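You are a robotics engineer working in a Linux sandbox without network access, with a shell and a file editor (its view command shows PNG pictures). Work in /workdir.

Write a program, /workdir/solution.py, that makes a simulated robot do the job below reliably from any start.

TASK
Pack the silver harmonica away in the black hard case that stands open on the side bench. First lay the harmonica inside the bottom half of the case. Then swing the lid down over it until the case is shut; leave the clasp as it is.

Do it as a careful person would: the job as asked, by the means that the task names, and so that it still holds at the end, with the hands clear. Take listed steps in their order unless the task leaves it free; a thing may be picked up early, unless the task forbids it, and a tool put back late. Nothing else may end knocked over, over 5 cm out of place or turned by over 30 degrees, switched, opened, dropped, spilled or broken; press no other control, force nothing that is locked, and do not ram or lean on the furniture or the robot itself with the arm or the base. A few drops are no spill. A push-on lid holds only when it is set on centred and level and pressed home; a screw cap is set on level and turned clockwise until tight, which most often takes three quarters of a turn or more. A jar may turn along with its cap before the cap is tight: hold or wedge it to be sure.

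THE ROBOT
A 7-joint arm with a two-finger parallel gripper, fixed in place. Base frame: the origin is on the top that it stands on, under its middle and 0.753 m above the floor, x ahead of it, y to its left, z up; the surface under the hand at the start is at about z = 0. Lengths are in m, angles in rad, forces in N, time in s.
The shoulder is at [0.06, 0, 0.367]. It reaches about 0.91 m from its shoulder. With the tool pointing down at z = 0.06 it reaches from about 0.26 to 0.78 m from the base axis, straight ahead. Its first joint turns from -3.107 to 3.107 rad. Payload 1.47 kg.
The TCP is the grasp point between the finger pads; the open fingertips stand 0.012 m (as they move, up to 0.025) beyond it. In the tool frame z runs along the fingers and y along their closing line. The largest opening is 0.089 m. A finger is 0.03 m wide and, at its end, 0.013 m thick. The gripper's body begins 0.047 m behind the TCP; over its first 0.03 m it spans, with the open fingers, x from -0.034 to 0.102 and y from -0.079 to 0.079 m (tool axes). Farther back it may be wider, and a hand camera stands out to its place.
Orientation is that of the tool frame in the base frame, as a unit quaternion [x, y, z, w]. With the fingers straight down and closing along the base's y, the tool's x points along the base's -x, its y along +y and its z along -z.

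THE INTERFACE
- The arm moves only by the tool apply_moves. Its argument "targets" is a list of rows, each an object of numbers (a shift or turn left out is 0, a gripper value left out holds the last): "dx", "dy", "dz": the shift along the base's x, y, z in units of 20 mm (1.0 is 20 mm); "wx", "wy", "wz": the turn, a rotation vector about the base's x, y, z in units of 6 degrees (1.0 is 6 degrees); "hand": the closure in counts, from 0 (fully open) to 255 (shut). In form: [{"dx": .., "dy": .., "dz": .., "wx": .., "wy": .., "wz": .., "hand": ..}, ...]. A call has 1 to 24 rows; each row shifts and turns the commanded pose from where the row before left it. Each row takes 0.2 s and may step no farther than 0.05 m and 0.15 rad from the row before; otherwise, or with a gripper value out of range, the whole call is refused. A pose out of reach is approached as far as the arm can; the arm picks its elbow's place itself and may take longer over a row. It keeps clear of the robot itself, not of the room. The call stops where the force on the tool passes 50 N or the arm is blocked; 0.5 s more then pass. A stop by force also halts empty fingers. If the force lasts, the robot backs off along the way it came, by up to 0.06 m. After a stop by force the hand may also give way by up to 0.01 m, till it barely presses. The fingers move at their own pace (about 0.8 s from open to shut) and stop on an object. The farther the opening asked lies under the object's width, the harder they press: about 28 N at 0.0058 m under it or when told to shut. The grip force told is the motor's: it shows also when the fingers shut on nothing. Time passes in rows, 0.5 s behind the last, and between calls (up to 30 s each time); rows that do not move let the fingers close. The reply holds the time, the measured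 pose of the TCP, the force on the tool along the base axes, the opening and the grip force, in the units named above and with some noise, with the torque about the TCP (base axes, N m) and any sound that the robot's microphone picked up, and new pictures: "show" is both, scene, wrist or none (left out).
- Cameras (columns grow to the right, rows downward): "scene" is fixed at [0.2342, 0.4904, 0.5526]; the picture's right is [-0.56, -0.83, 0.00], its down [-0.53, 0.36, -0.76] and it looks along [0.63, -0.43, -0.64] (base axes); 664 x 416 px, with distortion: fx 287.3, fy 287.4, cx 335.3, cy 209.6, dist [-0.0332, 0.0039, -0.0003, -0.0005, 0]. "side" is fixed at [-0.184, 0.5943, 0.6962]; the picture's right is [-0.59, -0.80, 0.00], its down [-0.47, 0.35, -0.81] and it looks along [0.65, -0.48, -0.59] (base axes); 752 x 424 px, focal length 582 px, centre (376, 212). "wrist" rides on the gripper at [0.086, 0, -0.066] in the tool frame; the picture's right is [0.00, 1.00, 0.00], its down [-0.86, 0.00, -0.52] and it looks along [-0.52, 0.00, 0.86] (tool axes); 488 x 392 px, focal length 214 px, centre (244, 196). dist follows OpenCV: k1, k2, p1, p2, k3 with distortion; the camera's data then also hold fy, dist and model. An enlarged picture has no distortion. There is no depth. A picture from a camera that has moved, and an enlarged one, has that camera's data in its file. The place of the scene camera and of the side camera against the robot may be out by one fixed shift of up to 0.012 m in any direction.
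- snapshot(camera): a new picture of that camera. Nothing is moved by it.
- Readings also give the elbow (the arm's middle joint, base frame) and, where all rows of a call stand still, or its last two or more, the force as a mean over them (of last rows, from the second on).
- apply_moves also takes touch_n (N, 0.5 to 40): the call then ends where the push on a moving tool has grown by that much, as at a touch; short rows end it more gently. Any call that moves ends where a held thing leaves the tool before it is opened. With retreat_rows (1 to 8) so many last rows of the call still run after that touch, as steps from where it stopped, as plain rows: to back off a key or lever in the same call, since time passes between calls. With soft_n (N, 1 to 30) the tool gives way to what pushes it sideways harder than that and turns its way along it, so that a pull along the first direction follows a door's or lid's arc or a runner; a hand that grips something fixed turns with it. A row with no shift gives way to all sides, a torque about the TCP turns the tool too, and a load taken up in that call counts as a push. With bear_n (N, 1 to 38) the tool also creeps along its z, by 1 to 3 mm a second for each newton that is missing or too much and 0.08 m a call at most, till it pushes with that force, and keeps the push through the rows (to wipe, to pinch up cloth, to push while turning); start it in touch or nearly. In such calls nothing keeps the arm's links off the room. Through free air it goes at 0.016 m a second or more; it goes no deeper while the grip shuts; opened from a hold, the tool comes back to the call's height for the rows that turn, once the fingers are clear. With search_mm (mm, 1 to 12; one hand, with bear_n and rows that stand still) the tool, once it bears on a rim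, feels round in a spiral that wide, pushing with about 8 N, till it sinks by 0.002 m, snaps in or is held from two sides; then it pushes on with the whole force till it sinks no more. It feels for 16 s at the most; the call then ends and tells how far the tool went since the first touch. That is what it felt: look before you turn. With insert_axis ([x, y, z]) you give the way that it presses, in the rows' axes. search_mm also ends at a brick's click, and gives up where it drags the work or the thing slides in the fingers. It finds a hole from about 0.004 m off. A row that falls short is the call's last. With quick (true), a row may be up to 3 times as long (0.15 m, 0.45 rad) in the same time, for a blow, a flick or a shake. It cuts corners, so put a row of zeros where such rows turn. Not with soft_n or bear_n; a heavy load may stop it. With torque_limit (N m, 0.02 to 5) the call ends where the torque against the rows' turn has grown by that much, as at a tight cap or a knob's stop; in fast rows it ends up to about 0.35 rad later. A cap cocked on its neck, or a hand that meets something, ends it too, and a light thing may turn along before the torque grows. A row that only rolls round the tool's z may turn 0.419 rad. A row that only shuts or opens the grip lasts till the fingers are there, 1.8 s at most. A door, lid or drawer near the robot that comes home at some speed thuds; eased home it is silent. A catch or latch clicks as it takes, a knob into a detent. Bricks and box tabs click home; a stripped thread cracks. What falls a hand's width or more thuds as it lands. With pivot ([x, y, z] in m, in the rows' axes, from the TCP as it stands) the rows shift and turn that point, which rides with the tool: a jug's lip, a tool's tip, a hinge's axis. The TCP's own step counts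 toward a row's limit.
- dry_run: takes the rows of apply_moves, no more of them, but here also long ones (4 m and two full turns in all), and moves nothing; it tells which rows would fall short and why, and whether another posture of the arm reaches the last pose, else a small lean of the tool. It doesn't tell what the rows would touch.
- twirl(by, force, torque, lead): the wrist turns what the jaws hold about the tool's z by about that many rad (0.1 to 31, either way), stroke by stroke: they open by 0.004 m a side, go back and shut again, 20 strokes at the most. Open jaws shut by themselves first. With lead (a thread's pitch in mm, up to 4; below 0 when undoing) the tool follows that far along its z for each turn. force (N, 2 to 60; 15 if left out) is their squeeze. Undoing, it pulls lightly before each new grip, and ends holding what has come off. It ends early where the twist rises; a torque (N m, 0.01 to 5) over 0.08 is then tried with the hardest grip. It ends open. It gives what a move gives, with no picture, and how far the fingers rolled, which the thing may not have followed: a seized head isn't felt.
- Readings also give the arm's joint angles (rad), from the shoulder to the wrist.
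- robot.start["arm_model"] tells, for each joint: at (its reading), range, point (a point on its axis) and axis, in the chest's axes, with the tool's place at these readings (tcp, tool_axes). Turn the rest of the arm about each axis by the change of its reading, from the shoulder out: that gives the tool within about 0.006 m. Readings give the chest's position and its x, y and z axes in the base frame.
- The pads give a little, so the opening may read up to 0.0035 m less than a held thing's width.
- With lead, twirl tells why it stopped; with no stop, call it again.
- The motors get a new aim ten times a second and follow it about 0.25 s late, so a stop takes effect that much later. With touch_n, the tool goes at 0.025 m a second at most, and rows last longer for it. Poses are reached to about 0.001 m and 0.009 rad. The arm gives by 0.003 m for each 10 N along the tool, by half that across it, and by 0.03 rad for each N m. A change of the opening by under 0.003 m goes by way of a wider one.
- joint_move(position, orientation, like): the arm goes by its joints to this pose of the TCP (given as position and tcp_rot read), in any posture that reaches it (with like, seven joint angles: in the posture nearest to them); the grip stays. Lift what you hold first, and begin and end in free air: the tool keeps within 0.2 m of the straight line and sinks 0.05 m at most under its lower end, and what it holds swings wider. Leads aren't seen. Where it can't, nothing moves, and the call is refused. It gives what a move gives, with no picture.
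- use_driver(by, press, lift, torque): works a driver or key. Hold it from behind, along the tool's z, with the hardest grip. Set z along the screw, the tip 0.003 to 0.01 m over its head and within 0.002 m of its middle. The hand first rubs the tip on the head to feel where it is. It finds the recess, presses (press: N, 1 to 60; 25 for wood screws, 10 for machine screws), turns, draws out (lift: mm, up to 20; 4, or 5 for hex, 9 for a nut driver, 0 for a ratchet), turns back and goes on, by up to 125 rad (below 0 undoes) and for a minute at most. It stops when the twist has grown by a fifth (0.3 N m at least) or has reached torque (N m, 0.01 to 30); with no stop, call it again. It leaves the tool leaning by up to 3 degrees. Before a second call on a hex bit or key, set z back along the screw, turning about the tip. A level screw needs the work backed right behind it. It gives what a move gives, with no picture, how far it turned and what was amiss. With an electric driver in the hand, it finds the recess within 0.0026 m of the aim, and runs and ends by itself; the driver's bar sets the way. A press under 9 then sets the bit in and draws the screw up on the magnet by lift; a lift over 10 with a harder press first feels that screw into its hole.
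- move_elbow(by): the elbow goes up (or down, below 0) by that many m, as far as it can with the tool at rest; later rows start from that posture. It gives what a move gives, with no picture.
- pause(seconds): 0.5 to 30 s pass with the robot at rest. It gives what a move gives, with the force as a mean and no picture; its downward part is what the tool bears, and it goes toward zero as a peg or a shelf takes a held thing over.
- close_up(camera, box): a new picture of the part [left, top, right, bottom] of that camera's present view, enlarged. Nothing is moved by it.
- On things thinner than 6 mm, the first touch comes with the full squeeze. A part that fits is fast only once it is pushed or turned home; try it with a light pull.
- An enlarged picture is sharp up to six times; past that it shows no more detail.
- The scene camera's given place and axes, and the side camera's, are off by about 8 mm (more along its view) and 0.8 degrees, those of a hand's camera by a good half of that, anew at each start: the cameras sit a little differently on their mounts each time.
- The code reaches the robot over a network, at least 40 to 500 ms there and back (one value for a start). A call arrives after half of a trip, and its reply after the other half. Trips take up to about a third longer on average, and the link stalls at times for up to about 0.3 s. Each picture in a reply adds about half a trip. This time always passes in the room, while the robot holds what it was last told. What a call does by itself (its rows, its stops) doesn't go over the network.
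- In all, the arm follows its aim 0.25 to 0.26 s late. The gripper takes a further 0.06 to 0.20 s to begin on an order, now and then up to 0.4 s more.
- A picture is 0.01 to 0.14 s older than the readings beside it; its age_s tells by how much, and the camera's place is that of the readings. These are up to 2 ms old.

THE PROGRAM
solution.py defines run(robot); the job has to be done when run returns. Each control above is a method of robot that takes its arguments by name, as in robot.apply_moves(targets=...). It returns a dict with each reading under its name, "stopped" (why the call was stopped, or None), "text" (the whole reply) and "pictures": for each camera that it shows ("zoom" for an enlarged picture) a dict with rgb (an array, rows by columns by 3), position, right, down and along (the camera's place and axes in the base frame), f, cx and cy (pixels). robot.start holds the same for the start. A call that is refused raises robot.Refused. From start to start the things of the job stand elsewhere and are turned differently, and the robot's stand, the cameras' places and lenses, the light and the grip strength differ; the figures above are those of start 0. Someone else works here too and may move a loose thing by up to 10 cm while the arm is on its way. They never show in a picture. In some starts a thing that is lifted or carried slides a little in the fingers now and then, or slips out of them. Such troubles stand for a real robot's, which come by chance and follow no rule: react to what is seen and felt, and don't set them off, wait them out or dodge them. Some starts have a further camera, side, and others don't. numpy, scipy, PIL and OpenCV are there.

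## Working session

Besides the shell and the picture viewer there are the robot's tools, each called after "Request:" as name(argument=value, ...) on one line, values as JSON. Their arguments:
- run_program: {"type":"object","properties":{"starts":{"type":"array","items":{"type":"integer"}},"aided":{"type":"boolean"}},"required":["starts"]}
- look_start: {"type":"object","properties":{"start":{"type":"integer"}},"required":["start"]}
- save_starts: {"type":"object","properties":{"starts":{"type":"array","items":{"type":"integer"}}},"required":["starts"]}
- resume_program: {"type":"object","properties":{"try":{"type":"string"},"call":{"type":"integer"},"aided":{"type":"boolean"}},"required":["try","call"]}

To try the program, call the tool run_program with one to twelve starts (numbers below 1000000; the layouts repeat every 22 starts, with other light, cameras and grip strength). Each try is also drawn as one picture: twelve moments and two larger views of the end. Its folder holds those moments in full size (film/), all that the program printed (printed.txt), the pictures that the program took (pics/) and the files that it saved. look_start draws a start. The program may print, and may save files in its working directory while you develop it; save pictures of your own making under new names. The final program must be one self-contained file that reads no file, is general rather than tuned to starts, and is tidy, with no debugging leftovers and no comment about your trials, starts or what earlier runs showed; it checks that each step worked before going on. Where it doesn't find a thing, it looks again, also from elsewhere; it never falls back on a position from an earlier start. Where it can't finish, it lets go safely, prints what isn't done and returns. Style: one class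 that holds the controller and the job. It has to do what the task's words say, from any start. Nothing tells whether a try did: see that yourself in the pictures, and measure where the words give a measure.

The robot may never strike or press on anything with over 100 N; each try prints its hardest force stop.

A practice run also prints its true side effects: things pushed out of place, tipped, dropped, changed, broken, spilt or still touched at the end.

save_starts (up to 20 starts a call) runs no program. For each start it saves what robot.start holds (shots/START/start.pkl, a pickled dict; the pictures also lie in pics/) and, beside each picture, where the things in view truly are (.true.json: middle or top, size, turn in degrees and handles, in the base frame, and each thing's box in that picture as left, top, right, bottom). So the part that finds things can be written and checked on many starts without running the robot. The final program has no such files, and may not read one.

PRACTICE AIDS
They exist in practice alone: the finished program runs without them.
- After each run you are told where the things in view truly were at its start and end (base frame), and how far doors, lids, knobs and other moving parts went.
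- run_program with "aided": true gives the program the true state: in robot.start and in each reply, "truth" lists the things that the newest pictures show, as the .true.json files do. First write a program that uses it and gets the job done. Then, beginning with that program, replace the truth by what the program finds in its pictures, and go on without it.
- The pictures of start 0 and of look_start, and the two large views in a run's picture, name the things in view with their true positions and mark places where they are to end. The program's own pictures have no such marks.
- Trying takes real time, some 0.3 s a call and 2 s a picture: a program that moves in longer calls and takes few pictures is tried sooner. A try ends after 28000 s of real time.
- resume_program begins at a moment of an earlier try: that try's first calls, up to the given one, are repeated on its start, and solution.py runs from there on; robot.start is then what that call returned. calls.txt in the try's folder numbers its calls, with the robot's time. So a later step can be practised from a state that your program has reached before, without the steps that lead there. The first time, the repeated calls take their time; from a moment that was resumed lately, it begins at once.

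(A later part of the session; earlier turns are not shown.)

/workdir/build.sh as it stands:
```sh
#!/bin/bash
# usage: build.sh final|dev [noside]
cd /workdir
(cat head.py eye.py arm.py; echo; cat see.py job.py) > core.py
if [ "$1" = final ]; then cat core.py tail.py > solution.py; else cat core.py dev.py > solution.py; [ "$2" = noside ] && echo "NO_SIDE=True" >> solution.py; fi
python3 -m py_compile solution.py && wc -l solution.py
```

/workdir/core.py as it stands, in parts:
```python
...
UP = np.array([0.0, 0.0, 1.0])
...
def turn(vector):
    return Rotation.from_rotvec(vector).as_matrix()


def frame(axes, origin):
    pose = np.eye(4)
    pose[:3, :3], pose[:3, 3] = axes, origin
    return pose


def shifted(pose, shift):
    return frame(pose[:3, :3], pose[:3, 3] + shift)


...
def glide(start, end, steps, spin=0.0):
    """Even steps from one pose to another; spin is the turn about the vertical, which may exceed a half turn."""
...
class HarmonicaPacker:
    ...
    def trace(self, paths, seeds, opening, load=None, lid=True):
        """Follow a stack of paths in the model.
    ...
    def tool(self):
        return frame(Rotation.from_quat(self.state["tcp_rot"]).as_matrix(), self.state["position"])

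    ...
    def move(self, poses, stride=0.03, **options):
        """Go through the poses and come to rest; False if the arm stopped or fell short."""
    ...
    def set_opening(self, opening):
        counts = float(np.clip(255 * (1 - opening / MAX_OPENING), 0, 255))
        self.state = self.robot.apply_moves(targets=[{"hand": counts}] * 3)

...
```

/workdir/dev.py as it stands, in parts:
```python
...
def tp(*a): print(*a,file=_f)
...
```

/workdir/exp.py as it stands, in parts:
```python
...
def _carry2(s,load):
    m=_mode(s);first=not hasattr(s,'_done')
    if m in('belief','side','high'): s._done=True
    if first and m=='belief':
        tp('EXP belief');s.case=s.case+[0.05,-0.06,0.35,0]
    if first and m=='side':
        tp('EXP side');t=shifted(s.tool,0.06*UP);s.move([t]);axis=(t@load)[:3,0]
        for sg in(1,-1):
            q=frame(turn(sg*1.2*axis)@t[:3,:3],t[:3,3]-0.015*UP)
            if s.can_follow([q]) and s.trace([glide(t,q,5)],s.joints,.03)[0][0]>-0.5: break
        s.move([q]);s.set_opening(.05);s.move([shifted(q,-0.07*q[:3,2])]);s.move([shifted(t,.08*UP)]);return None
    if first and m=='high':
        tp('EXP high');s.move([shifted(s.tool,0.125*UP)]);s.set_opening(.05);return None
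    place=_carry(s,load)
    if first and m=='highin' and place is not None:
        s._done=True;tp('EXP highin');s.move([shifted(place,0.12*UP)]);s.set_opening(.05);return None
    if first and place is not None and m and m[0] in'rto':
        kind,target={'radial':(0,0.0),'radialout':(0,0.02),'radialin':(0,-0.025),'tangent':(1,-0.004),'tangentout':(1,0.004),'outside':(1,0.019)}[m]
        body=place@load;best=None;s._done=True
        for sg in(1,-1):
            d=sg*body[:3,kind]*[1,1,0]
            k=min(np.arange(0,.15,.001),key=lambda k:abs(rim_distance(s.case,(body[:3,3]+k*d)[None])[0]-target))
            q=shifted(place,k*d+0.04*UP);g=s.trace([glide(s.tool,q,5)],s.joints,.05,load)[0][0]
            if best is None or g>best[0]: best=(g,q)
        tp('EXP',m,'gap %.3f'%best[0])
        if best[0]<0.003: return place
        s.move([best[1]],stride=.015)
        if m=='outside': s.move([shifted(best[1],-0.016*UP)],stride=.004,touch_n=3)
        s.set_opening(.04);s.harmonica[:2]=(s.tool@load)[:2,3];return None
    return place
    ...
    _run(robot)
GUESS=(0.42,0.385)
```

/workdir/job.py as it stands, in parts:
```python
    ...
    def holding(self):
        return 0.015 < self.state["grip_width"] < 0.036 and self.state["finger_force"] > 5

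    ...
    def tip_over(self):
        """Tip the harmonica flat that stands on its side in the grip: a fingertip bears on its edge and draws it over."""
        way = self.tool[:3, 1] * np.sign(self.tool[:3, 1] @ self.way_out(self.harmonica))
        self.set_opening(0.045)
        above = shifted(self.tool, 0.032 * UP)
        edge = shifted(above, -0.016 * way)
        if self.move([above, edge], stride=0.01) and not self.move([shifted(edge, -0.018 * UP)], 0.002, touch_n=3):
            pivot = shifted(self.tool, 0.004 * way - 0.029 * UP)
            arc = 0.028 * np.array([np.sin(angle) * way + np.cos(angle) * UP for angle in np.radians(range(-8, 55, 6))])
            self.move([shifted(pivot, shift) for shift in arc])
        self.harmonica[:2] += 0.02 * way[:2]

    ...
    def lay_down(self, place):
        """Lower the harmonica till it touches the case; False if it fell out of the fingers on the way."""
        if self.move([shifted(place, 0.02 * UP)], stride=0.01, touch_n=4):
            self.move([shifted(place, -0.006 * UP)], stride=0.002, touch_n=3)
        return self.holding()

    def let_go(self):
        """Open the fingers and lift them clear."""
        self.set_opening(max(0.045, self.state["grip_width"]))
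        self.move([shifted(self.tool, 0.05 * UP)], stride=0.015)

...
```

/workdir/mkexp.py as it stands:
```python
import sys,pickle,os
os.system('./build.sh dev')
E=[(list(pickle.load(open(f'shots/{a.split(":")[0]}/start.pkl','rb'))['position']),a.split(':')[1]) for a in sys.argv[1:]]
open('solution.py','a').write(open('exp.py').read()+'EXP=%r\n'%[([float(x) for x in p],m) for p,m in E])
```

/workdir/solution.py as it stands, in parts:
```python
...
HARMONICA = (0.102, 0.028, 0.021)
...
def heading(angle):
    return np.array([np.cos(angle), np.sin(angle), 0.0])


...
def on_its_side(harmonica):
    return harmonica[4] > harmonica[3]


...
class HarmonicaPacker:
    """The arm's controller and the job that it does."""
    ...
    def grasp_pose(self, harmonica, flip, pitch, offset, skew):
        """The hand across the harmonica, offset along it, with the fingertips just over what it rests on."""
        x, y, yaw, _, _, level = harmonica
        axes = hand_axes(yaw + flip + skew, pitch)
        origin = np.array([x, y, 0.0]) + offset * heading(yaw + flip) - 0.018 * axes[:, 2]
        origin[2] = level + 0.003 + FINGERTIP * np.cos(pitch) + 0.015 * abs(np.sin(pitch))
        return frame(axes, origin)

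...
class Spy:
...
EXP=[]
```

```bash
cd /workdir && grep "TRUE H\|tip_over\|>> pick\|>> carry\|>> drag\|>> lay\|heard\|>> swing\|>> inspect\|grasp\|pick apply.*w 0.02" runs/017_start4/trace.txt | sed 's/ C \[.*H \[/ H [/; s/ C \[[^]]*\] [-0-9.]*$//' | uniq | cut -c1-150 | head -70
```

```text
   TRUE H [0.509, 0.566, 0.011] -19.0 0
>> inspect True H [0.5034, 0.5647, 2.8093, 0.028, 0.021, 0.0] room -0.4094
   grasp [0.0, -0.349, 0.0, 0.0] crowd 0.00
   TRUE H [0.509, 0.566, 0.011] -19.0 0
29 pick apply t322 [0.505, 0.5656, 0.0325] F [-0.4, -0.8, 0.8] w 0.028 [1.0, 1.3, 0.0, 0.9, -0.4, 0.9, -1.6]
>> pick pose H [0.511, 0.564, 2.8008, 0.028, 0.021, 0.0]
>> carry None H [0.4168, 0.3577, 2.8008, 0.028, 0.021, 0.0]
   TRUE H [0.443, 0.417, 0.011] -71.0 0
>> inspect True H [0.4405, 0.4175, 1.9248, 0.028, 0.021, 0.0] room -0.2623
   grasp [0.0, 0.0, 0.0, 0.0] crowd 0.00
   TRUE H [0.443, 0.417, 0.011] -71.0 0
49 pick apply t365 [0.443, 0.4152, 0.0285] F [-0.1, -0.2, -0.8] w 0.028 [0.8, 0.8, 0.0, 1.8, -0.0, 0.5, -1.1]
>> pick pose H [0.4433, 0.4149, 1.9192, 0.028, 0.021, 0.0]
>> carry None H [0.4233, 0.392, 1.9192, 0.028, 0.021, 0.0]
   TRUE H [0.441, 0.412, 0.011] -69.0 0
>> inspect True H [0.439, 0.41, 1.9513, 0.028, 0.021, 0.0] room -0.2546
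   grasp [0.0, 0.0, 0.0, 0.0] crowd 0.00
   TRUE H [0.441, 0.412, 0.011] -69.0 0
69 pick apply t404 [0.4406, 0.41, 0.0273] F [0.2, -0.2, 0.7] w 0.0282 [0.8, 0.8, 0.0, 1.8, -0.0, 0.5, -1.1]
>> pick pose H [0.441, 0.4093, 1.9336, 0.028, 0.021, 0.0]
   TRUE H [0.351, 0.298, 0.052] -165.0 0
   TRUE H [0.261, 0.187, 0.05] 170.0 0
   TRUE H [0.261, 0.188, 0.05] 170.0 0
   TRUE H [0.262, 0.188, 0.05] 170.0 0
>> carry pose H [0.2591, 0.1879, 1.9336, 0.028, 0.021, 0.0]
>> lay_down True H [0.2591, 0.1879, 1.9336, 0.028, 0.021, 0.0]
   TRUE H [0.261, 0.186, 0.017] 169.0 0
>> inspect True H [0.2552, 0.1832, 2.9565, 0.028, 0.021, 0.0065] room 0.0196
   TRUE H [0.261, 0.186, 0.017] 169.0 0
102 swing_lid apply t463 [0.2996, 0.1531, 0.0651] F [0.5, -0.5, 0.2] w 0.0 [0.9, 0.2, -0.2, 2.9, 0.4, 0.1, 1.0] heard: thud stopped in row 23: the for
>> swing_lid True H [0.2552, 0.1832, 2.9565, 0.028, 0.021, 0.0065]
   TRUE H [0.261, 0.186, 0.017] 169.0 0
```

```bash
cd /workdir && sed -i 's/GUESS=(0.42,0.385)/GUESS=(0.19,0.27)/' exp.py && python3 mkexp.py
```

```text
1203 solution.py
```

Request:
resume_program(try="011_start10", call=42, aided=true)

```text
start 10: the program ran to its end; ended at 393 s after 165 calls; force stops 0; side effects: none; picture: runs/018_start10/film.png
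truly, at the start (base frame, m): harmonica middle [0.481, 0.634, 0.011], turned -155.0 degrees; hard case middle [0.3, 0.343, 0.01], turned -15.0 degrees; hard case lid middle [0.326, 0.441, 0.103], turned to 90.0 degrees (shut 0.0, open 110.0); hard case clasp middle [0.293, 0.255, 0.023], slid to 0.016 (shut 0.0, open 0.016)
truly, at the end (base frame, m): harmonica middle [0.299, 0.35, 0.017], turned 59.0 degrees; hard case middle [0.3, 0.343, 0.01], turned -15.0 degrees; hard case lid middle [0.301, 0.346, 0.034], turned to -0.0 degrees (shut 0.0, open 110.0); hard case clasp middle [0.293, 0.255, 0.023], slid to 0.016 (shut 0.0, open 0.016); recorder power switch middle [0.407, 0.111, 0.033], slid to 0.0 (shut 0.0, open 0.011); record button middle [0.439, 0.113, 0.032], slid to -0.0 (shut 0.0, open 0.002); recorder phantom power button middle [0.425, 0.092, 0.032], slid to -0.0 (shut 0.0, open 0.002); clap pad middle [0.525, 0.232, 0.035], slid to -0.0 (shut 0.0, open 0.002); play button middle [0.411, 0.071, 0.032], slid to -0.0 (shut 0.0, open 0.002); hat pad middle [0.56, 0.261, 0.035], slid to -0.0 (shut 0.0, open 0.002); field recorder middle [0.445, 0.078, 0.015], turned -124.0 degrees; headphone plug middle [0.313, 0.016, 0.006], turned 45.0 degrees; start button middle [0.56, 0.171, 0.034], slid to -0.0 (shut 0.0, open 0.002)
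truly, parts that move: hard case lid turns from 0 (shut) to 110 (open) degrees: 90 at the start, -0 to 91.6 on the way, -0 at the end; hard case clasp slides from 0 (shut) to 16 (open) mm: 16 at the start, 16 to 16 on the way, 16 at the end; recorder power switch slides from 0 (shut) to 11 (open) mm: 0 at the start, 0 to 0 on the way, 0 at the end; clap pad slides from 0 (shut) to 2 (open) mm: -0 at the start, -0 to -0 on the way, -0 at the end; record button slides from 0 (shut) to 2 (open) mm: -0 at the start, -0 to -0 on the way, -0 at the end; recorder phantom power button slides from 0 (shut) to 2 (open) mm: -0 at the start, -0 to -0 on the way, -0 at the end; play button slides from 0 (shut) to 2 (open) mm: -0 at the start, -0 to -0 on the way, -0 at the end; hat pad slides from 0 (shut) to 2 (open) mm: -0 at the start, -0 to -0 on the way, -0 at the end
The harmonica is in the case, and the lid is shut.
```

```bash
cd /workdir && cat > s.sh <<'E'
grep "TRUE H\|tip_over\|>> pick\|>> carry\|>> drag\|>> lay\|heard\|>> swing\|>> inspect\|grasp\|EXP\|pick apply.*w 0.02" $1/trace.txt | sed 's/ C \[.*H \[/ H [/; s/ C \[[^]]*\] [-0-9.]*$//; s/w \(0\.[0-9]*\) \[[^]]*\]/w \1/' | uniq | cut -c1-130 | head -${2:-60}
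E
chmod +x s.sh; ./s.sh runs/018_start10
```

```text
   TRUE H [0.189, 0.289, 0.014] -61.0 90
>> inspect True H [0.1838, 0.288, 2.0725, 0.021, 0.028, 0.0] room -0.0739
   grasp [0.0, 0.0, 0.012, 0.0] crowd 0.23
   TRUE H [0.189, 0.289, 0.014] -61.0 90
   TRUE H [0.154, 0.205, 0.014] -61.0 90
>> pick None H [0.1881, 0.2852, 2.0776, 0.021, 0.028, 0.0]
   TRUE H [0.154, 0.205, 0.014] -61.0 90
>> inspect True H [0.1488, 0.2005, 2.0745, 0.021, 0.028, 0.0] room -0.1395
>> drag None H [0.1488, 0.2005, 2.0745, 0.021, 0.028, 0.0]
>> pick None H [0.1488, 0.2005, 2.0745, 0.021, 0.028, 0.0]
   TRUE H [0.174, 0.216, 0.014] -61.0 90
>> inspect True H [0.1682, 0.2152, 2.0747, 0.021, 0.028, 0.0] room -0.1207
   grasp [3.142, 0.611, -0.034, 0.0] crowd 0.00
   grasp [0.0, -0.262, 0.034, -0.349] crowd 0.00
   TRUE H [0.174, 0.216, 0.014] -61.0 90
60 pick apply t199 [0.1569, 0.2421, 0.0316] F [-0.3, -0.6, 0.5] w 0.0211
>> pick pose H [0.1729, 0.2075, 2.0716, 0.021, 0.028, 0.0]
61 tip_over apply t201 [0.1569, 0.2421, 0.0315] F [-0.9, -0.2, -0.1] w 0.0454
62 tip_over apply t203 [0.1415, 0.24, 0.0627] F [0.2, 0.4, 0.7] w 0.0454
63 tip_over apply t205 [0.1414, 0.2396, 0.0542] F [0.8, -0.5, 0.0] w 0.0454 stopped in row 7: the force on the tool changed by as 
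64 tip_over apply t208 [0.1661, 0.2434, 0.0429] F [-0.4, 0.4, -0.2] w 0.0454
>> tip_over None H [0.1927, 0.2106, 2.0716, 0.021, 0.028, 0.0]
   TRUE H [0.162, 0.21, 0.014] -82.0 90
>> inspect True H [0.1561, 0.212, 1.7218, 0.021, 0.028, 0.0] room -0.1358
   grasp [0.0, -0.262, 0.034, 0.0] crowd 0.00
   TRUE H [0.162, 0.21, 0.014] -82.0 90
83 pick apply t243 [0.1559, 0.2405, 0.03] F [-0.1, -0.5, 0.7] w 0.0211
>> pick pose H [0.1608, 0.2029, 1.7235, 0.021, 0.028, 0.0]
84 tip_over apply t244 [0.1559, 0.2405, 0.03] F [-1.4, -0.9, -0.2] w 0.045
85 tip_over apply t246 [0.1409, 0.2378, 0.0613] F [0.2, -0.1, -0.5] w 0.045
86 tip_over apply t248 [0.1398, 0.2376, 0.0545] F [-0.2, 1.0, 0.7] w 0.045 stopped in row 6: the force on the tool changed by as m
87 tip_over apply t252 [0.166, 0.2421, 0.0423] F [-0.5, 1.7, -0.5] w 0.045
>> tip_over None H [0.1806, 0.2061, 1.7235, 0.021, 0.028, 0.0]
   TRUE H [0.173, 0.211, 0.011] -72.0 0
>> inspect True H [0.1717, 0.2104, 1.8845, 0.028, 0.021, 0.0] room -0.1279
   grasp [0.0, -0.349, 0.034, 0.0] crowd 0.00
   TRUE H [0.173, 0.211, 0.011] -72.0 0
>> pick None H [0.1726, 0.2073, 1.8703, 0.028, 0.021, 0.0]
   TRUE H [0.173, 0.211, 0.011] -72.0 0
>> inspect True H [0.1722, 0.2108, 1.87, 0.028, 0.021, 0.0] room -0.1277
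   grasp [0.0, -0.262, 0.034, 0.0] crowd 0.00
   grasp [3.142, 0.262, -0.034, 0.0] crowd 0.00
   TRUE H [0.173, 0.211, 0.011] -72.0 0
122 pick apply t323 [0.1615, 0.2492, 0.0315] F [-0.3, 0.1, -0.3] w 0.028
>> pick pose H [0.1738, 0.2138, 1.9016, 0.028, 0.021, 0.0]
   TRUE H [0.253, 0.304, 0.07] 32.0 0
   TRUE H [0.3, 0.349, 0.071] 60.0 0
>> carry pose H [0.298, 0.3453, 1.9016, 0.028, 0.021, 0.0]
>> lay_down True H [0.298, 0.3453, 1.9016, 0.028, 0.021, 0.0]
   TRUE H [0.299, 0.35, 0.017] 59.0 0
>> inspect True H [0.2915, 0.3482, 1.0296, 0.028, 0.021, 0.0065] room 0.0200
   TRUE H [0.299, 0.35, 0.017] 59.0 0
>> swing_lid True H [0.2915, 0.3482, 1.0296, 0.028, 0.021, 0.0065]
   TRUE H [0.299, 0.35, 0.017] 59.0 0
```

```bash
cd /workdir && python3 - <<'E'
s=open('exp.py').read()
a=s.index("        tp('EXP side')");b=s.index("    if first and m=='high':")
s=s[:a]+'''        t=shifted(s.tool,0.07*UP);s.move([t]);best=None
        spot=s.case[:2]+.21*np.array([.707,.707]) if np.linalg.norm(s.harmonica[:2]-s.case[:2])>.25 else s.harmonica[:2]
        for yaw in np.radians(range(-180,180,30)):
          for sg in(1,-1):
            b=frame(turn(UP*(s.harmonica[2]+yaw))@turn([sg*1.4,0,0]),[*spot,.092]);q=b@np.linalg.inv(load)
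            p=glide(shifted(t,.08*UP),q,8);g,st=s.trace([p],s.joints,.05,load)[:2]
            v=min(g[0],.02)-.001*st[0]
            if best is None or v>best[0]: best=(v,g[0],p)
        tp('EXP side gap %.3f'%best[1])
        if best[1]>-.03:
            p=best[2];s.move([shifted(t,.08*UP),*p]);q=p[-1];s.set_opening(.05);s.move([shifted(q,-0.06*q[:3,2])]);s.move([shifted(s.tool,.1*UP)]);s.move([p[0]]);s.harmonica[:2]=spot;return None
'''+s[b:]
s=s.replace("    if m in('belief','side','high'): s._done=True","    if m in('belief','high') or s.tippings: s._done=True\n    s._n=getattr(s,'_n',0)+1\n    if m=='side' and s._n>2: s._done=True")
open('exp.py','w').write(s)
s=open('job.py').read()
s=s.replace('''        """Lower the harmonica till it touches the case; False if it fell out of the fingers on the way."""''','''        """Lower the harmonica till it touches; False if it fell on the way, or rests higher than the case's floor."""''')
s=s.replace('''touch_n=3)
        return self.holding()
''','''touch_n=3)
        return self.holding() and self.tool[2, 3] < place[2, 3] + 0.008
''')
open('job.py','w').write(s)
E
grep -h ">> lay_down" -B1 runs/0{08,09,10,16}*/trace.txt | grep -c . ; python3 mkexp.py 1:side 13:side 17:side
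```

```text
77
1203 solution.py
```

Request:
run_program(starts=[1,13,17], aided=true)

```text
start 1: the program ran to its end; ended at 215 s after 107 calls; force stops 0; side effects: harmonica on the floor; picture: runs/019_start1/film.png
truly, at the start (base frame, m): harmonica middle [0.526, 0.54, 0.011], turned -138.0 degrees; hard case middle [0.198, 0.343, 0.01], turned 52.0 degrees; hard case lid middle [0.118, 0.404, 0.103], turned to 90.0 degrees (shut 0.0, open 110.0)
truly, at the end (base frame, m): harmonica middle [0.009, 0.612, -0.742], turned 99.0 degrees; hard case middle [0.198, 0.343, 0.01], turned 52.0 degrees; hard case lid middle [0.118, 0.404, 0.103], turned to 90.0 degrees (shut 0.0, open 110.0); orange usb stick middle [0.532, 0.373, 0.004], turned -135.0 degrees; yellow jack plug middle [0.613, 0.405, 0.007], turned -174.0 degrees; yellow jack plug middle [0.655, 0.448, 0.007], turned 81.0 degrees; kick pad middle [0.526, 0.284, 0.035], slid to -0.0 (shut 0.0, open 0.002); hard case clasp middle [0.276, 0.302, 0.023], slid to 0.016 (shut 0.0, open 0.016); snare pad middle [0.49, 0.255, 0.035], slid to -0.0 (shut 0.0, open 0.002)
truly, parts that move: hard case lid turns from 0 (shut) to 110 (open) degrees: 90 at the start, 90 to 90 on the way, 90 at the end; hard case clasp slides from 0 (shut) to 16 (open) mm: 16 at the start, 16 to 16 on the way, 16 at the end; clap pad slides from 0 (shut) to 2 (open) mm: -0 at the start, -0 to -0 on the way, -0 at the end; hat pad slides from 0 (shut) to 2 (open) mm: -0 at the start, -0 to -0 on the way, -0 at the end; record button slides from 0 (shut) to 2 (open) mm: -0 at the start, -0 to -0 on the way, -0 at the end; snare pad slides from 0 (shut) to 2 (open) mm: -0 at the start, -0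 to -0 on the way, -0 at the end; kick pad slides from 0 (shut) to 2 (open) mm: -0 at the start, -0 to -0 on the way, -0 at the end; drum machine power switch slides from 0 (shut) to 11 (open) mm: 0 at the start, 0 to 0 on the way, 0 at the end
Not done: the harmonica is not in the case, and the lid is not shut (the harmonica was not found).

start 13: the program ran to its end; ended at 342 s after 167 calls; force stops 0; side effects: harmonica was dropped, not set down; picture: runs/019_start13/film.png
truly, at the start (base frame, m): harmonica middle [0.407, 0.491, 0.011], turned 135.0 degrees; hard case middle [0.274, 0.195, 0.01], turned -128.0 degrees; hard case lid middle [0.353, 0.133, 0.103], turned to 90.0 degrees (shut 0.0, open 110.0); record button middle [0.403, 0.077, 0.032], slid to -0.0 (shut 0.0, open 0.002); recorder phantom power button middle [0.389, 0.056, 0.032], slid to -0.0 (shut 0.0, open 0.002); play button middle [0.375, 0.036, 0.032], slid to -0.0 (shut 0.0, open 0.002); clap pad middle [0.489, 0.197, 0.035], slid to -0.0 (shut 0.0, open 0.002); field recorder middle [0.41, 0.043, 0.015], turned -124.0 degrees; start button middle [0.525, 0.135, 0.034], slid to -0.0 (shut 0.0, open 0.002); hat pad middle [0.525, 0.226, 0.035], slid to -0.0 (shut 0.0, open 0.002); tempo knob middle [0.556, 0.158, 0.039], turned to 135.0 degrees (shut 0.0, open 270.0); hard case clasp middle [0.196, 0.236, 0.023], slid to 0.016 (shut 0.0, open 0.016); snare pad middle [0.561, 0.255, 0.035], slid to -0.0 (shut 0.0, open 0.002); headphone plug middle [0.278, -0.019, 0.006], turned 45.0 degrees; drum machine middle [0.566, 0.212, 0.017], turned -141.0 degrees; microphone plug middle [0.537, -0.008, 0.009], turned 15.0 degrees
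truly, at the end (base frame, m): harmonica middle [0.276, 0.193, 0.017], turned 113.0 degrees; hard case middle [0.274, 0.195, 0.01], turned -128.0 degrees; hard case lid middle [0.276, 0.194, 0.034], turned to -0.0 degrees (shut 0.0, open 110.0); hard case clasp middle [0.195, 0.236, 0.023], slid to 0.016 (shut 0.0, open 0.016); record button middle [0.403, 0.077, 0.032], slid to -0.0 (shut 0.0, open 0.002); clap pad middle [0.489, 0.197, 0.035], slid to -0.0 (shut 0.0, open 0.002); recorder phantom power button middle [0.389, 0.056, 0.032], slid to -0.0 (shut 0.0, open 0.002); play button middle [0.375, 0.036, 0.032], slid to -0.0 (shut 0.0, open 0.002); hat pad middle [0.525, 0.226, 0.035], slid to -0.0 (shut 0.0, open 0.002); start button middle [0.525, 0.135, 0.034], slid to -0.0 (shut 0.0, open 0.002); field recorder middle [0.41, 0.043, 0.015], turned -124.0 degrees; tempo knob middle [0.556, 0.158, 0.039], turned to 135.0 degrees (shut 0.0, open 270.0); snare pad middle [0.561, 0.255, 0.035], slid to -0.0 (shut 0.0, open 0.002); drum machine middle [0.566, 0.212, 0.017], turned -141.0 degrees; headphone plug middle [0.278, -0.019, 0.006], turned 45.0 degrees; kick pad middle [0.597, 0.284, 0.035], slid to -0.0 (shut 0.0, open 0.002)
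truly, parts that move: hard case lid turns from 0 (shut) to 110 (open) degrees: 90 at the start, -0 to 90 on the way, -0 at the end; record button slides from 0 (shut) to 2 (open) mm: -0 at the start, -0 to -0 on the way, -0 at the end; recorder phantom power button slides from 0 (shut) to 2 (open) mm: -0 at the start, -0 to -0 on the way, -0 at the end; play button slides from 0 (shut) to 2 (open) mm: -0 at the start, -0 to -0 on the way, -0 at the end; clap pad slides from 0 (shut) to 2 (open) mm: -0 at the start, -0 to -0 on the way, -0 at the end; start button slides from 0 (shut) to 2 (open) mm: -0 at the start, -0 to -0 on the way, -0 at the end; hat pad slides from 0 (shut) to 2 (open) mm: -0 at the start, -0 to -0 on the way, -0 at the end; tempo knob turns from 0 (shut) to 270 (open) degrees: 135 at the start, 135 to 135 on the way, 135 at the end
The harmonica is in the case, and the lid is shut.

start 17: the program ran to its end; ended at 152 s after 75 calls; force stops 0; side effects: harmonica on the floor; harmonica was dropped, not set down; picture: runs/019_start17/film.png
truly, at the start (base frame, m): harmonica middle [0.891, -0.032, 0.011], turned -20.0 degrees; hard case middle [0.364, 0.045, 0.01], turned 78.0 degrees; hard case lid middle [0.266, 0.065, 0.103], turned to 90.0 degrees (shut 0.0, open 110.0); hard case clasp middle [0.453, 0.043, 0.023], slid to 0.016 (shut 0.0, open 0.016); recorder power switch middle [0.416, -0.209, 0.033], slid to 0.0 (shut 0.0, open 0.011); record button middle [0.44, -0.231, 0.032], slid to -0.0 (shut 0.0, open 0.002); clap pad middle [0.585, -0.207, 0.035], slid to -0.0 (shut 0.0, open 0.002); recorder phantom power button middle [0.415, -0.236, 0.032], slid to -0.0 (shut 0.0, open 0.002); play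 button middle [0.391, -0.24, 0.032], slid to -0.0 (shut 0.0, open 0.002); hat pad middle [0.631, -0.212, 0.035], slid to -0.0 (shut 0.0, open 0.002)
truly, at the end (base frame, m): harmonica middle [0.578, 0.068, -0.739], turned -77.0 degrees; hard case middle [0.364, 0.045, 0.01], turned 78.0 degrees; hard case lid middle [0.266, 0.065, 0.103], turned to 90.0 degrees (shut 0.0, open 110.0); kick pad middle [0.722, -0.222, 0.035], slid to -0.0 (shut 0.0, open 0.002); snare pad middle [0.677, -0.217, 0.035], slid to -0.0 (shut 0.0, open 0.002); orange usb stick middle [0.79, -0.162, 0.004], turned 180.0 degrees; hat pad middle [0.631, -0.212, 0.035], slid to -0.0 (shut 0.0, open 0.002); drum machine power switch middle [0.727, -0.262, 0.035], slid to 0.0 (shut 0.0, open 0.011); clap pad middle [0.585, -0.207, 0.035], slid to -0.0 (shut 0.0, open 0.002); yellow jack plug middle [0.87, -0.197, 0.007], turned 141.0 degrees; drum machine middle [0.65, -0.25, 0.017], turned 174.0 degrees; tempo knob middle [0.604, -0.282, 0.039], turned to 135.0 degrees (shut 0.0, open 270.0); yellow jack plug middle [0.93, -0.197, 0.007], turned 36.0 degrees; start button middle [0.567, -0.276, 0.034], slid to -0.0 (shut 0.0, open 0.002); hard case clasp middle [0.453, 0.043, 0.023], slid to 0.016 (shut 0.0, open 0.016)
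truly, parts that move: hard case lid turns from 0 (shut) to 110 (open) degrees: 90 at the start, 90 to 90 on the way, 90 at the end; hard case clasp slides from 0 (shut) to 16 (open) mm: 16 at the start, 16 to 16 on the way, 16 at the end; recorder power switch slides from 0 (shut) to 11 (open) mm: 0 at the start, 0 to 0 on the way, 0 at the end; record button slides from 0 (shut) to 2 (open) mm: -0 at the start, -0 to -0 on the way, -0 at the end; clap pad slides from 0 (shut) to 2 (open) mm: -0 at the start, -0 to -0 on the way, -0 at the end; recorder phantom power button slides from 0 (shut) to 2 (open) mm: -0 at the start, -0 to -0 on the way, -0 at the end; play button slides from 0 (shut) to 2 (open) mm: -0 at the start, -0 to -0 on the way, -0 at the end; hat pad slides from 0 (shut) to 2 (open) mm: -0 at the start, -0 to -0 on the way, -0 at the end
Not done: the harmonica is not in the case, and the lid is not shut (the harmonica was not found).
```

```bash
cd /workdir && for r in runs/019_*; do echo == $r; ./s.sh $r 70 | grep -v ">> inspect\|grasp\|pick pose" | uniq; done
```

```text
== runs/019_start1
   TRUE H [0.526, 0.54, 0.011] -138.0 0
25 pick apply t42 [0.5258, 0.5401, 0.0311] F [-0.3, 0.1, -0.5] w 0.0279
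EXP side gap -0.000
   TRUE H [0.515, 0.559, 0.011] -119.0 0
   TRUE H [0.604, 0.564, 0.011] -119.0 0
>> pick None H [0.5145, 0.5577, 1.054, 0.028, 0.021, 0.0]
   TRUE H [0.604, 0.564, 0.011] -119.0 0
66 pick apply t130 [0.6015, 0.5566, 0.0333] F [0.2, 0.5, -0.2] w 0.0281
EXP side gap -0.002
68 start apply t139 [0.3682, 0.4876, 0.0981] F [-0.8, -0.6, -1.1] w 0.0001 heard: thud stopped in row 21: the held thing left the 
   TRUE H [0.009, 0.612, -0.742] 99.0 0
== runs/019_start13
   TRUE H [0.407, 0.491, 0.011] 135.0 0
28 pick apply t50 [0.4059, 0.4908, 0.0284] F [0.1, 0.0, 0.3] w 0.0279
EXP side gap -0.002
   TRUE H [0.42, 0.382, 0.014] 85.0 90
58 pick apply t119 [0.4197, 0.3854, 0.0277] F [0.4, 0.5, -0.5] w 0.0208
59 tip_over apply t120 [0.4197, 0.3854, 0.0276] F [-0.9, 0.3, 0.3] w 0.0454
60 tip_over apply t123 [0.4347, 0.3844, 0.0598] F [0.2, 0.6, 0.3] w 0.0454
61 tip_over apply t125 [0.4359, 0.3848, 0.0515] F [-0.2, 0.0, -0.3] w 0.0454 stopped in row 7: the force on the tool changed by as
62 tip_over apply t128 [0.4097, 0.3869, 0.0407] F [0.1, -0.2, 0.7] w 0.0454
>> tip_over None H [0.3999, 0.3867, 1.4869, 0.021, 0.028, 0.0]
   TRUE H [0.421, 0.383, 0.014] 85.0 90
80 pick apply t166 [0.4213, 0.3861, 0.0272] F [-0.1, -0.1, 0.4] w 0.0208
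81 tip_over apply t168 [0.4213, 0.3861, 0.0271] F [0.8, -0.3, 0.0] w 0.0452
82 tip_over apply t170 [0.4375, 0.3849, 0.0591] F [0.3, -0.6, -0.5] w 0.0452
83 tip_over apply t172 [0.4377, 0.3852, 0.0515] F [0.0, 0.3, 1.1] w 0.0452 stopped in row 7: the force on the tool changed by as m
84 tip_over apply t176 [0.4121, 0.3866, 0.039] F [0.2, -0.7, -0.1] w 0.0452
>> tip_over None H [0.4013, 0.3876, 1.4958, 0.021, 0.028, 0.0]
   TRUE H [0.411, 0.383, 0.011] 85.0 180
103 pick apply t214 [0.4112, 0.3845, 0.0281] F [-0.5, 0.1, 1.2] w 0.0278
EXP side gap -0.002
109 start apply t232 [0.4079, 0.3866, 0.1671] F [-0.1, 0.0, -0.1] w 0.0502 heard: thud
   TRUE H [0.429, 0.392, 0.011] 123.0 180
127 pick apply t269 [0.4302, 0.3942, 0.0276] F [0.3, -0.3, 0.7] w 0.0279
   TRUE H [0.353, 0.291, 0.05] 115.0 180
   TRUE H [0.276, 0.192, 0.05] 113.0 180
>> carry pose H [0.275, 0.1922, 2.1457, 0.028, 0.021, 0.0]
>> lay_down True H [0.275, 0.1922, 2.1457, 0.028, 0.021, 0.0]
   TRUE H [0.276, 0.193, 0.017] 113.0 180
>> swing_lid True H [0.2737, 0.1949, 1.986, 0.028, 0.021, 0.0065]
   TRUE H [0.276, 0.193, 0.017] 113.0 180
== runs/019_start17
   TRUE H [0.891, -0.032, 0.011] -20.0 0
24 pick apply t42 [0.8711, -0.0251, 0.0311] F [-0.3, 0.0, -0.2] w 0.028
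EXP side gap -0.004
28 start apply t56 [0.5211, 0.1639, 0.0951] F [-0.3, -0.3, 0.4] w 0.05 heard: thud, thud
   TRUE H [0.578, 0.068, -0.739] -77.0 90
```

```bash
cd /workdir && grep -v "pic \|agree\|fit \|shifts\|rails\|sight_h\|follow_c" runs/019_start13/trace.txt | sed 's/ C \[.*H \[/ H [/; s/ C \[[^]]*\] [-0-9.]*$//; s/w \(0\.[0-9]*\) \[[^]]*\]/w \1/' | uniq | awk '/^103 /{f=1} f' | cut -c1-140 | head -60; ls runs/012_start11 runs/012_start3; for r in runs/012_start11 runs/012_start3 runs/012_start10; do echo $r; grep -A3 EXP $r/trace.txt | cut -c1-150; grep -c ">> pick pose" $r/trace.txt; done
```

```text
103 pick apply t214 [0.4112, 0.3845, 0.0281] F [-0.5, 0.1, 1.2] w 0.0278
>> pick pose H [0.4113, 0.3835, 1.4997, 0.028, 0.021, 0.0]
104 start apply t216 [0.4109, 0.3833, 0.0969] F [0.1, -1.3, -1.8] w 0.0278
EXP side gap -0.002
105 start apply t224 [0.3974, 0.3949, 0.0959] F [0.5, 0.0, -1.2] w 0.0278
106 start apply t225 [0.3974, 0.3949, 0.0956] F [0.2, -0.2, -1.3] w 0.0506
107 start apply t227 [0.349, 0.4273, 0.1062] F [0.0, -0.3, -1.3] w 0.0506
108 start apply t229 [0.3503, 0.4267, 0.2061] F [-0.1, -0.2, -1.2] w 0.0506
109 start apply t232 [0.4079, 0.3866, 0.1671] F [-0.1, 0.0, -0.1] w 0.0502 heard: thud
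110 start apply t233 [0.4078, 0.3867, 0.1671] F [-0.2, 0.0, -0.6] w 0.0502
111 start apply t235 [0.4081, 0.3867, 0.2164] F [0.6, -0.2, 0.5] w 0.0502
112 inspect apply t237 [0.4078, 0.3863, 0.2701] F [-0.6, 0.5, 1.6] w 0.0502
113 inspect joint t239 [0.3974, 0.3678, 0.2601] F [0.4, -0.9, 0.2] w 0.0502
114 inspect apply t240 [0.3967, 0.3688, 0.2602] F [-0.6, 0.6, 0.5] w 0.0502
   TRUE H [0.429, 0.392, 0.011] 123.0 180
>> inspect True H [0.4295, 0.3932, 2.1398, 0.028, 0.021, 0.0] room -0.2164
   grasp [0.0, 0.0, 0.0, 0.0] crowd 0.00
117 pick joint t255 [0.4299, 0.3931, 0.2748] F [-1.0, 0.1, 0.2] w 0.0502
118 pick apply t256 [0.4299, 0.3931, 0.2749] F [1.1, 0.7, 1.1] w 0.0502
120 pick apply t258 [0.4301, 0.3932, 0.2749] F [-0.4, 0.6, 0.2] w 0.0516
121 pick apply t260 [0.4285, 0.3926, 0.159] F [1.2, -0.8, 0.5] w 0.0516
   TRUE H [0.429, 0.392, 0.011] 123.0 180
>> watch_harmonica True H [0.4296, 0.3926, 2.1439, 0.028, 0.021, 0.0]
123 pick apply t262 [0.4305, 0.3931, 0.0674] F [-0.3, -0.3, 0.1] w 0.0516
   TRUE H [0.429, 0.392, 0.011] 123.0 180
>> watch_harmonica True H [0.43, 0.3936, 2.1457, 0.028, 0.021, 0.0]
125 pick apply t264 [0.4294, 0.3936, 0.0582] F [-0.3, -0.1, -0.9] w 0.0516
126 pick apply t267 [0.4302, 0.3942, 0.0276] F [0.0, -0.7, 0.7] w 0.0516
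127 pick apply t269 [0.4302, 0.3942, 0.0276] F [0.3, -0.3, 0.7] w 0.0279
>> pick pose H [0.43, 0.3936, 2.1457, 0.028, 0.021, 0.0]
129 carry apply t278 [0.3524, 0.2921, 0.067] F [-0.5, -0.1, -1.2] w 0.0279
   TRUE H [0.353, 0.291, 0.05] 115.0 180
>> case_has_moved False H [0.3522, 0.2916, 2.1457, 0.028, 0.021, 0.0]
133 carry apply t282 [0.2754, 0.1928, 0.0673] F [-0.8, 0.1, -0.6] w 0.0279
   TRUE H [0.276, 0.192, 0.05] 113.0 180
>> case_has_moved False H [0.275, 0.1922, 2.1457, 0.028, 0.021, 0.0]
>> carry pose H [0.275, 0.1922, 2.1457, 0.028, 0.021, 0.0]
137 lay_down apply t285 [0.2751, 0.1928, 0.0545] F [-0.6, -0.2, -1.1] w 0.0279
138 lay_down apply t288 [0.2751, 0.1936, 0.0336] F [-0.7, 0.1, 0.5] w 0.0279 stopped in row 13: the force on the tool changed by as much as 
>> lay_down True H [0.275, 0.1922, 2.1457, 0.028, 0.021, 0.0]
139 start apply t290 [0.2754, 0.1937, 0.0335] F [1.4, -0.2, 0.1] w 0.0451
140 start apply t292 [0.2756, 0.1939, 0.0835] F [0.2, -0.3, 0.3] w 0.0451
141 inspect apply t294 [0.2749, 0.1914, 0.2684] F [-0.1, 0.1, -1.2] w 0.0451
142 inspect joint t297 [0.3096, 0.2227, 0.3319] F [0.2, 0.0, -0.5] w 0.0451
143 inspect apply t298 [0.3088, 0.2218, 0.3316] F [0.4, 0.4, -0.4] w 0.0451
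   TRUE H [0.276, 0.193, 0.017] 113.0 180
>> inspect True H [0.2737, 0.1949, 1.986, 0.028, 0.021, 0.0065] room 0.0187
146 swing_lid apply t305 [0.3088, 0.2218, 0.3316] F [0.4, -0.9, -0.6] w 0.0
147 swing_lid joint t309 [0.3871, 0.1072, 0.2835] F [-0.5, 0.2, 0.7] w 0.0
148 swing_lid apply t310 [0.3871, 0.1087, 0.2831] F [0.0, -0.6, 0.4] w 0.0
   TRUE H [0.276, 0.193, 0.017] 113.0 180
>> case_has_moved False H [0.2737, 0.1949, 1.986, 0.028, 0.021, 0.0065]
153 swing_lid apply t317 [0.3876, 0.1076, 0.172] F [0.9, -0.6, 0.5] w 0.0
154 swing_lid apply t318 [0.3875, 0.1081, 0.172] F [-0.2, 0.1, -0.2] w 0.0
   TRUE H [0.276, 0.193, 0.017] 113.0 180
>> case_has_moved False H [0.2737, 0.1949, 1.986, 0.028, 0.021, 0.0065]
158 swing_lid apply t325 [0.2393, 0.2195, 0.1002] F [-0.7, -0.7, 0.6] w 0.0
159 swing_lid apply t327 [0.2346, 0.2233, 0.0826] F [-1.0, 0.1, 0.0] w 0.0
160 swing_lid apply t332 [0.2343, 0.2235, 0.0651] F [0.0, 1.3, 0.1] w 0.0 stopped in row 24: the force on the tool changed by as much as was
161 swing_lid apply t334 [0.2337, 0.2226, 0.1044] F [0.2, -1.5, 0.5] w 0.0
runs/012_start11:
calls.txt
film
film.png
log.pkl
pics
printed.txt
solution.py
trace.txt

runs/012_start3:
calls.txt
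film
film.png
log.pkl
pics
printed.txt
solution.py
trace.txt
runs/012_start11
EXP high
26 start apply t48 [0.4738, 0.4224, 0.1506] F [0.8, 0.1, -0.6] w 0.0281 [0.8, 0.6, 0.0, 1.7, -0.0, 0.8, -0.2]
27 start apply t49 [0.4738, 0.4224, 0.1505] F [0.4, 0.6, 0.3] w 0.0499 [0.8, 0.6, 0.0, 1.7, -0.0, 0.8, -0.2] heard: thud
28 start apply t50 [0.4738, 0.4224, 0.1505] F [-0.6, 0.3, 0.0] w 0.0499 [0.8, 0.6, 0.0, 1.7, -0.0, 0.8, -0.2]
7
runs/012_start3
EXP highin
35 start apply t62 [0.3256, 0.223, 0.1551] F [0.4, 0.0, -1.1] w 0.028 [0.6, -0.1, 0.1, 2.7, 0.0, 0.5, 1.1]
36 start apply t63 [0.3256, 0.223, 0.155] F [-0.2, 0.9, -0.1] w 0.0501 [0.6, -0.1, 0.1, 2.7, 0.0, 0.5, 1.1]
37 start apply t65 [0.3256, 0.2229, 0.155] F [-0.2, 0.0, 0.2] w 0.0501 [0.6, -0.1, 0.1, 2.7, 0.0, 0.5, 1.1]
1
runs/012_start10
EXP tangentout gap 0.044
50 start apply t96 [0.2183, 0.3171, 0.0764] F [0.0, -0.7, -1.0] w 0.0281 [1.5, 0.3, -0.3, 2.6, 0.4, 0.3, 2.2]
51 start apply t97 [0.2184, 0.3171, 0.0764] F [0.6, -0.1, -0.1] w 0.0401 [1.5, 0.3, -0.3, 2.6, 0.4, 0.3, 2.2]
52 start apply t99 [0.2184, 0.3171, 0.0763] F [-0.5, -0.3, -1.2] w 0.045 [1.5, 0.3, -0.3, 2.6, 0.4, 0.3, 2.2]
2
```

```bash
cd /workdir && python3 - <<'E'
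s=open('job.py').read()
s=s.replace('''            pivot = shifted(self.tool, 0.004 * way - 0.029 * UP)
            arc = 0.028 * np.array([np.sin(angle) * way + np.cos(angle) * UP for angle in np.radians(range(-8, 55, 6))])
            self.move([shifted(pivot, shift) for shift in arc])
''','''            pivot = shifted(self.tool, 0.004 * way - HARMONICA[1] * UP)
            self.move([shifted(pivot, 0.0255 * (np.sin(angle) * way + np.cos(angle) * UP))
                       for angle in np.radians(range(-9, 64, 6))])
''')
s=s.replace("edge = shifted(above, -0.016 * way)","edge = shifted(above, -0.0165 * way)")
open('job.py','w').write(s)
E
./build.sh dev; cat > tiptest.py <<'E'

def run(robot):
    global _spy
    robot.start['pictures']={}
    _spy=Spy(robot);s=HarmonicaPacker(_spy);_spy.P=s
    s.case=np.array([.276,.194,np.radians(-38),np.pi/2])
    def truth():
        T={t['name']:t for t in robot.snapshot(camera='wrist')['truth']}['harmonica']
        side=45<T['tilt']<135
        return np.array([*T['centre'][:2],np.radians(T['yaw']),*((.021,.028) if side else (.028,.021)),0]),T['tilt']
    def grip(pitch,off):
        s.harmonica=truth()[0];h=s.harmonica
        flip=0 if s.tool[:3,0]@heading(h[2])>0 else np.pi
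        g=s.grasp_pose(h,flip,pitch,off,0);s.set_opening(.05);s.move([shifted(g,.04*UP)]);s.move([g],.01);s.set_opening(0)
    def stand(way):
        s.set_opening(.055);above=shifted(s.tool,.03*UP);e=shifted(above,-.017*way);s.move([above,e],.01);s.move([shifted(e,-.02*UP)],.002,touch_n=3)
        p=shifted(s.tool,.0035*way-.021*UP);s.move([shifted(p,.0185*(np.sin(a)*way+np.cos(a)*UP)) for a in np.radians(range(-9,82,6))]+[shifted(p,.027*way+.003*UP)]);s.let_go()
    s.let_go();res=[]
    for i,(pitch,off) in enumerate([(0,0),(0,0),(.3,0),(-.3,0),(0,.024),(.5,-.012),(0,0),(-.2,-.034),(0,0),(0,0),(.2,.012),(0,0)]):
        h,tilt=truth()
        if not on_its_side(h):
            grip(0,0);way=s.tool[:3,1]*np.sign(s.tool[:3,1]@(np.array([.42,.385,0])-s.tool[:3,3]));stand(way);h,tilt=truth()
            if not on_its_side(h): res.append('nostand');continue
        grip(pitch,off);s.way_out=lambda h:np.array([.42,.385,0])-s.tool[:3,3]
        s.tip_over();s.let_go();res.append((pitch,off,truth()[1]))
    print(res)
E
cat tiptest.py >> solution.py
```

```text
1203 solution.py
```

Request:
resume_program(try="019_start13", call=58, aided=true)

```text
start 13: the program crashed; ended at 366 s after 143 calls; force stops 0; side effects: none; picture: runs/020_start13/film.png
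truly, at the start (base frame, m): harmonica middle [0.407, 0.491, 0.011], turned 135.0 degrees; hard case middle [0.274, 0.195, 0.01], turned -128.0 degrees; hard case lid middle [0.353, 0.133, 0.103], turned to 90.0 degrees (shut 0.0, open 110.0); record button middle [0.403, 0.077, 0.032], slid to -0.0 (shut 0.0, open 0.002); recorder phantom power button middle [0.389, 0.056, 0.032], slid to -0.0 (shut 0.0, open 0.002); play button middle [0.375, 0.036, 0.032], slid to -0.0 (shut 0.0, open 0.002); clap pad middle [0.489, 0.197, 0.035], slid to -0.0 (shut 0.0, open 0.002); field recorder middle [0.41, 0.043, 0.015], turned -124.0 degrees; start button middle [0.525, 0.135, 0.034], slid to -0.0 (shut 0.0, open 0.002); hat pad middle [0.525, 0.226, 0.035], slid to -0.0 (shut 0.0, open 0.002); tempo knob middle [0.556, 0.158, 0.039], turned to 135.0 degrees (shut 0.0, open 270.0); hard case clasp middle [0.196, 0.236, 0.023], slid to 0.016 (shut 0.0, open 0.016); snare pad middle [0.561, 0.255, 0.035], slid to -0.0 (shut 0.0, open 0.002); headphone plug middle [0.278, -0.019, 0.006], turned 45.0 degrees; drum machine middle [0.566, 0.212, 0.017], turned -141.0 degrees; microphone plug middle [0.537, -0.008, 0.009], turned 15.0 degrees
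truly, at the end (base frame, m): 
truly, parts that move: hard case lid turns from 0 (shut) to 110 (open) degrees: 90 at the start, 90 to 90 on the way, 90 at the end; record button slides from 0 (shut) to 2 (open) mm: -0 at the start, -0 to -0 on the way, -0 at the end; recorder phantom power button slides from 0 (shut) to 2 (open) mm: -0 at the start, -0 to -0 on the way, -0 at the end; play button slides from 0 (shut) to 2 (open) mm: -0 at the start, -0 to -0 on the way, -0 at the end; clap pad slides from 0 (shut) to 2 (open) mm: -0 at the start, -0 to -0 on the way, -0 at the end; start button slides from 0 (shut) to 2 (open) mm: -0 at the start, -0 to -0 on the way, -0 at the end; hat pad slides from 0 (shut) to 2 (open) mm: -0 at the start, -0 to -0 on the way, -0 at the end; tempo knob turns from 0 (shut) to 270 (open) degrees: 135 at the start, 135 to 135 on the way, 135 at the end
Traceback (most recent call last):
  File "solution.py", line 1225, in run
    grip(0,0);way=s.tool[:3,1]*np.sign(s.tool[:3,1]@(np.array([.42,.385,0])-s.tool[:3,3]));stand(way);h,tilt=truth()
                                                                                                             ~~~~~^^
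  File "solution.py", line 1211, in truth
    T={t['name']:t for t in robot.snapshot(camera='wrist')['truth']}['harmonica']
      ~~~~~~~~~~~~~~~~~~~~~~~~~~~~~~~~~~~~~~~~~~~~~~~~~~~~~~~~~~~~~~^^^^^^^^^^^^^
KeyError: 'harmonica'
```

```bash
cd /workdir && grep "TRUE H\|tip_over apply" runs/020_start13/trace.txt | sed 's/ C \[.*//; s/w \(0\.[0-9]*\) \[[^]]*\]/w \1/' | uniq | cut -c1-110 | grep -v "^[0-9]* tip_over.*F.*w 0.045[0-9]*$" | tail -40; tail -14 runs/020_start13/trace.txt | cut -c1-160
```

```text
29 tip_over apply t179 [0.4939, 0.4085, 0.0515] F [0.1, -0.1, 0.2] w 0.0451 stopped in row 6: the force on the
49 tip_over apply t223 [0.4708, 0.4102, 0.0547] F [-0.5, -0.1, 0.7] w 0.0453 stopped in row 7: the force on th
99 start apply t336 [0.4642, 0.422, 0.043] F [-0.9, 0.3, 0.5] w 0.0554 [0.7, 0.8, 0.1, 1.7, -0.1, 0.6, -0.5] stopped in row 10: the force on the tool changed by
100 start apply t340 [0.4344, 0.428, 0.0254] F [-0.4, -0.2, 0.6] w 0.0554 [0.8, 0.8, 0.1, 1.8, -0.2, 0.5, -0.4]
101 start apply t341 [0.4345, 0.4281, 0.0254] F [-0.1, -0.6, 0.1] w 0.0554 [0.8, 0.8, 0.1, 1.8, -0.2, 0.5, -0.4]
102 start apply t343 [0.4334, 0.4274, 0.0752] F [-0.1, -0.5, -0.4] w 0.0554 [0.7, 0.7, 0.1, 1.8, -0.1, 0.6, -0.4]
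103 start apply t346 [0.4334, 0.4273, 0.0751] F [0.1, 0.0, -0.3] w 0.05 [0.7, 0.7, 0.1, 1.8, -0.1, 0.6, -0.4]
104 start apply t347 [0.4465, 0.4271, 0.0679] F [0.1, 0.2, 0.8] w 0.05 [0.7, 0.7, 0.1, 1.8, -0.1, 0.6, -0.4]
105 start apply t349 [0.4468, 0.425, 0.0279] F [-0.5, -0.6, 0.2] w 0.05 [0.7, 0.8, 0.1, 1.8, -0.2, 0.6, -0.4]
106 start apply t351 [0.4469, 0.425, 0.028] F [1.7, 0.0, -0.5] w 0.0281 [0.7, 0.8, 0.1, 1.8, -0.2, 0.6, -0.4]
107 start apply t353 [0.4469, 0.425, 0.0279] F [-0.2, -0.6, -0.2] w 0.0554 [0.7, 0.8, 0.1, 1.8, -0.2, 0.6, -0.4]
108 start apply t355 [0.4644, 0.422, 0.0588] F [0.4, 0.4, -0.5] w 0.0554 [0.7, 0.8, 0.1, 1.7, -0.2, 0.6, -0.5]
109 start apply t358 [0.4639, 0.4216, 0.043] F [-0.4, 0.2, 0.7] w 0.0554 [0.7, 0.8, 0.1, 1.7, -0.2, 0.6, -0.4] stopped in row 11: the force on the tool changed 
110 start apply t363 [0.4333, 0.4284, 0.0243] F [0.5, -0.7, 1.3] w 0.0554 [0.8, 0.8, 0.1, 1.8, -0.2, 0.5, -0.4]
111 start apply t364 [0.4334, 0.4283, 0.0243] F [-0.5, -0.8, -0.3] w 0.0554 [0.8, 0.8, 0.1, 1.8, -0.2, 0.5, -0.4]
112 start apply t366 [0.4333, 0.4276, 0.0745] F [0.1, -0.6, 0.2] w 0.0554 [0.7, 0.7, 0.1, 1.8, -0.2, 0.6, -0.4]
```

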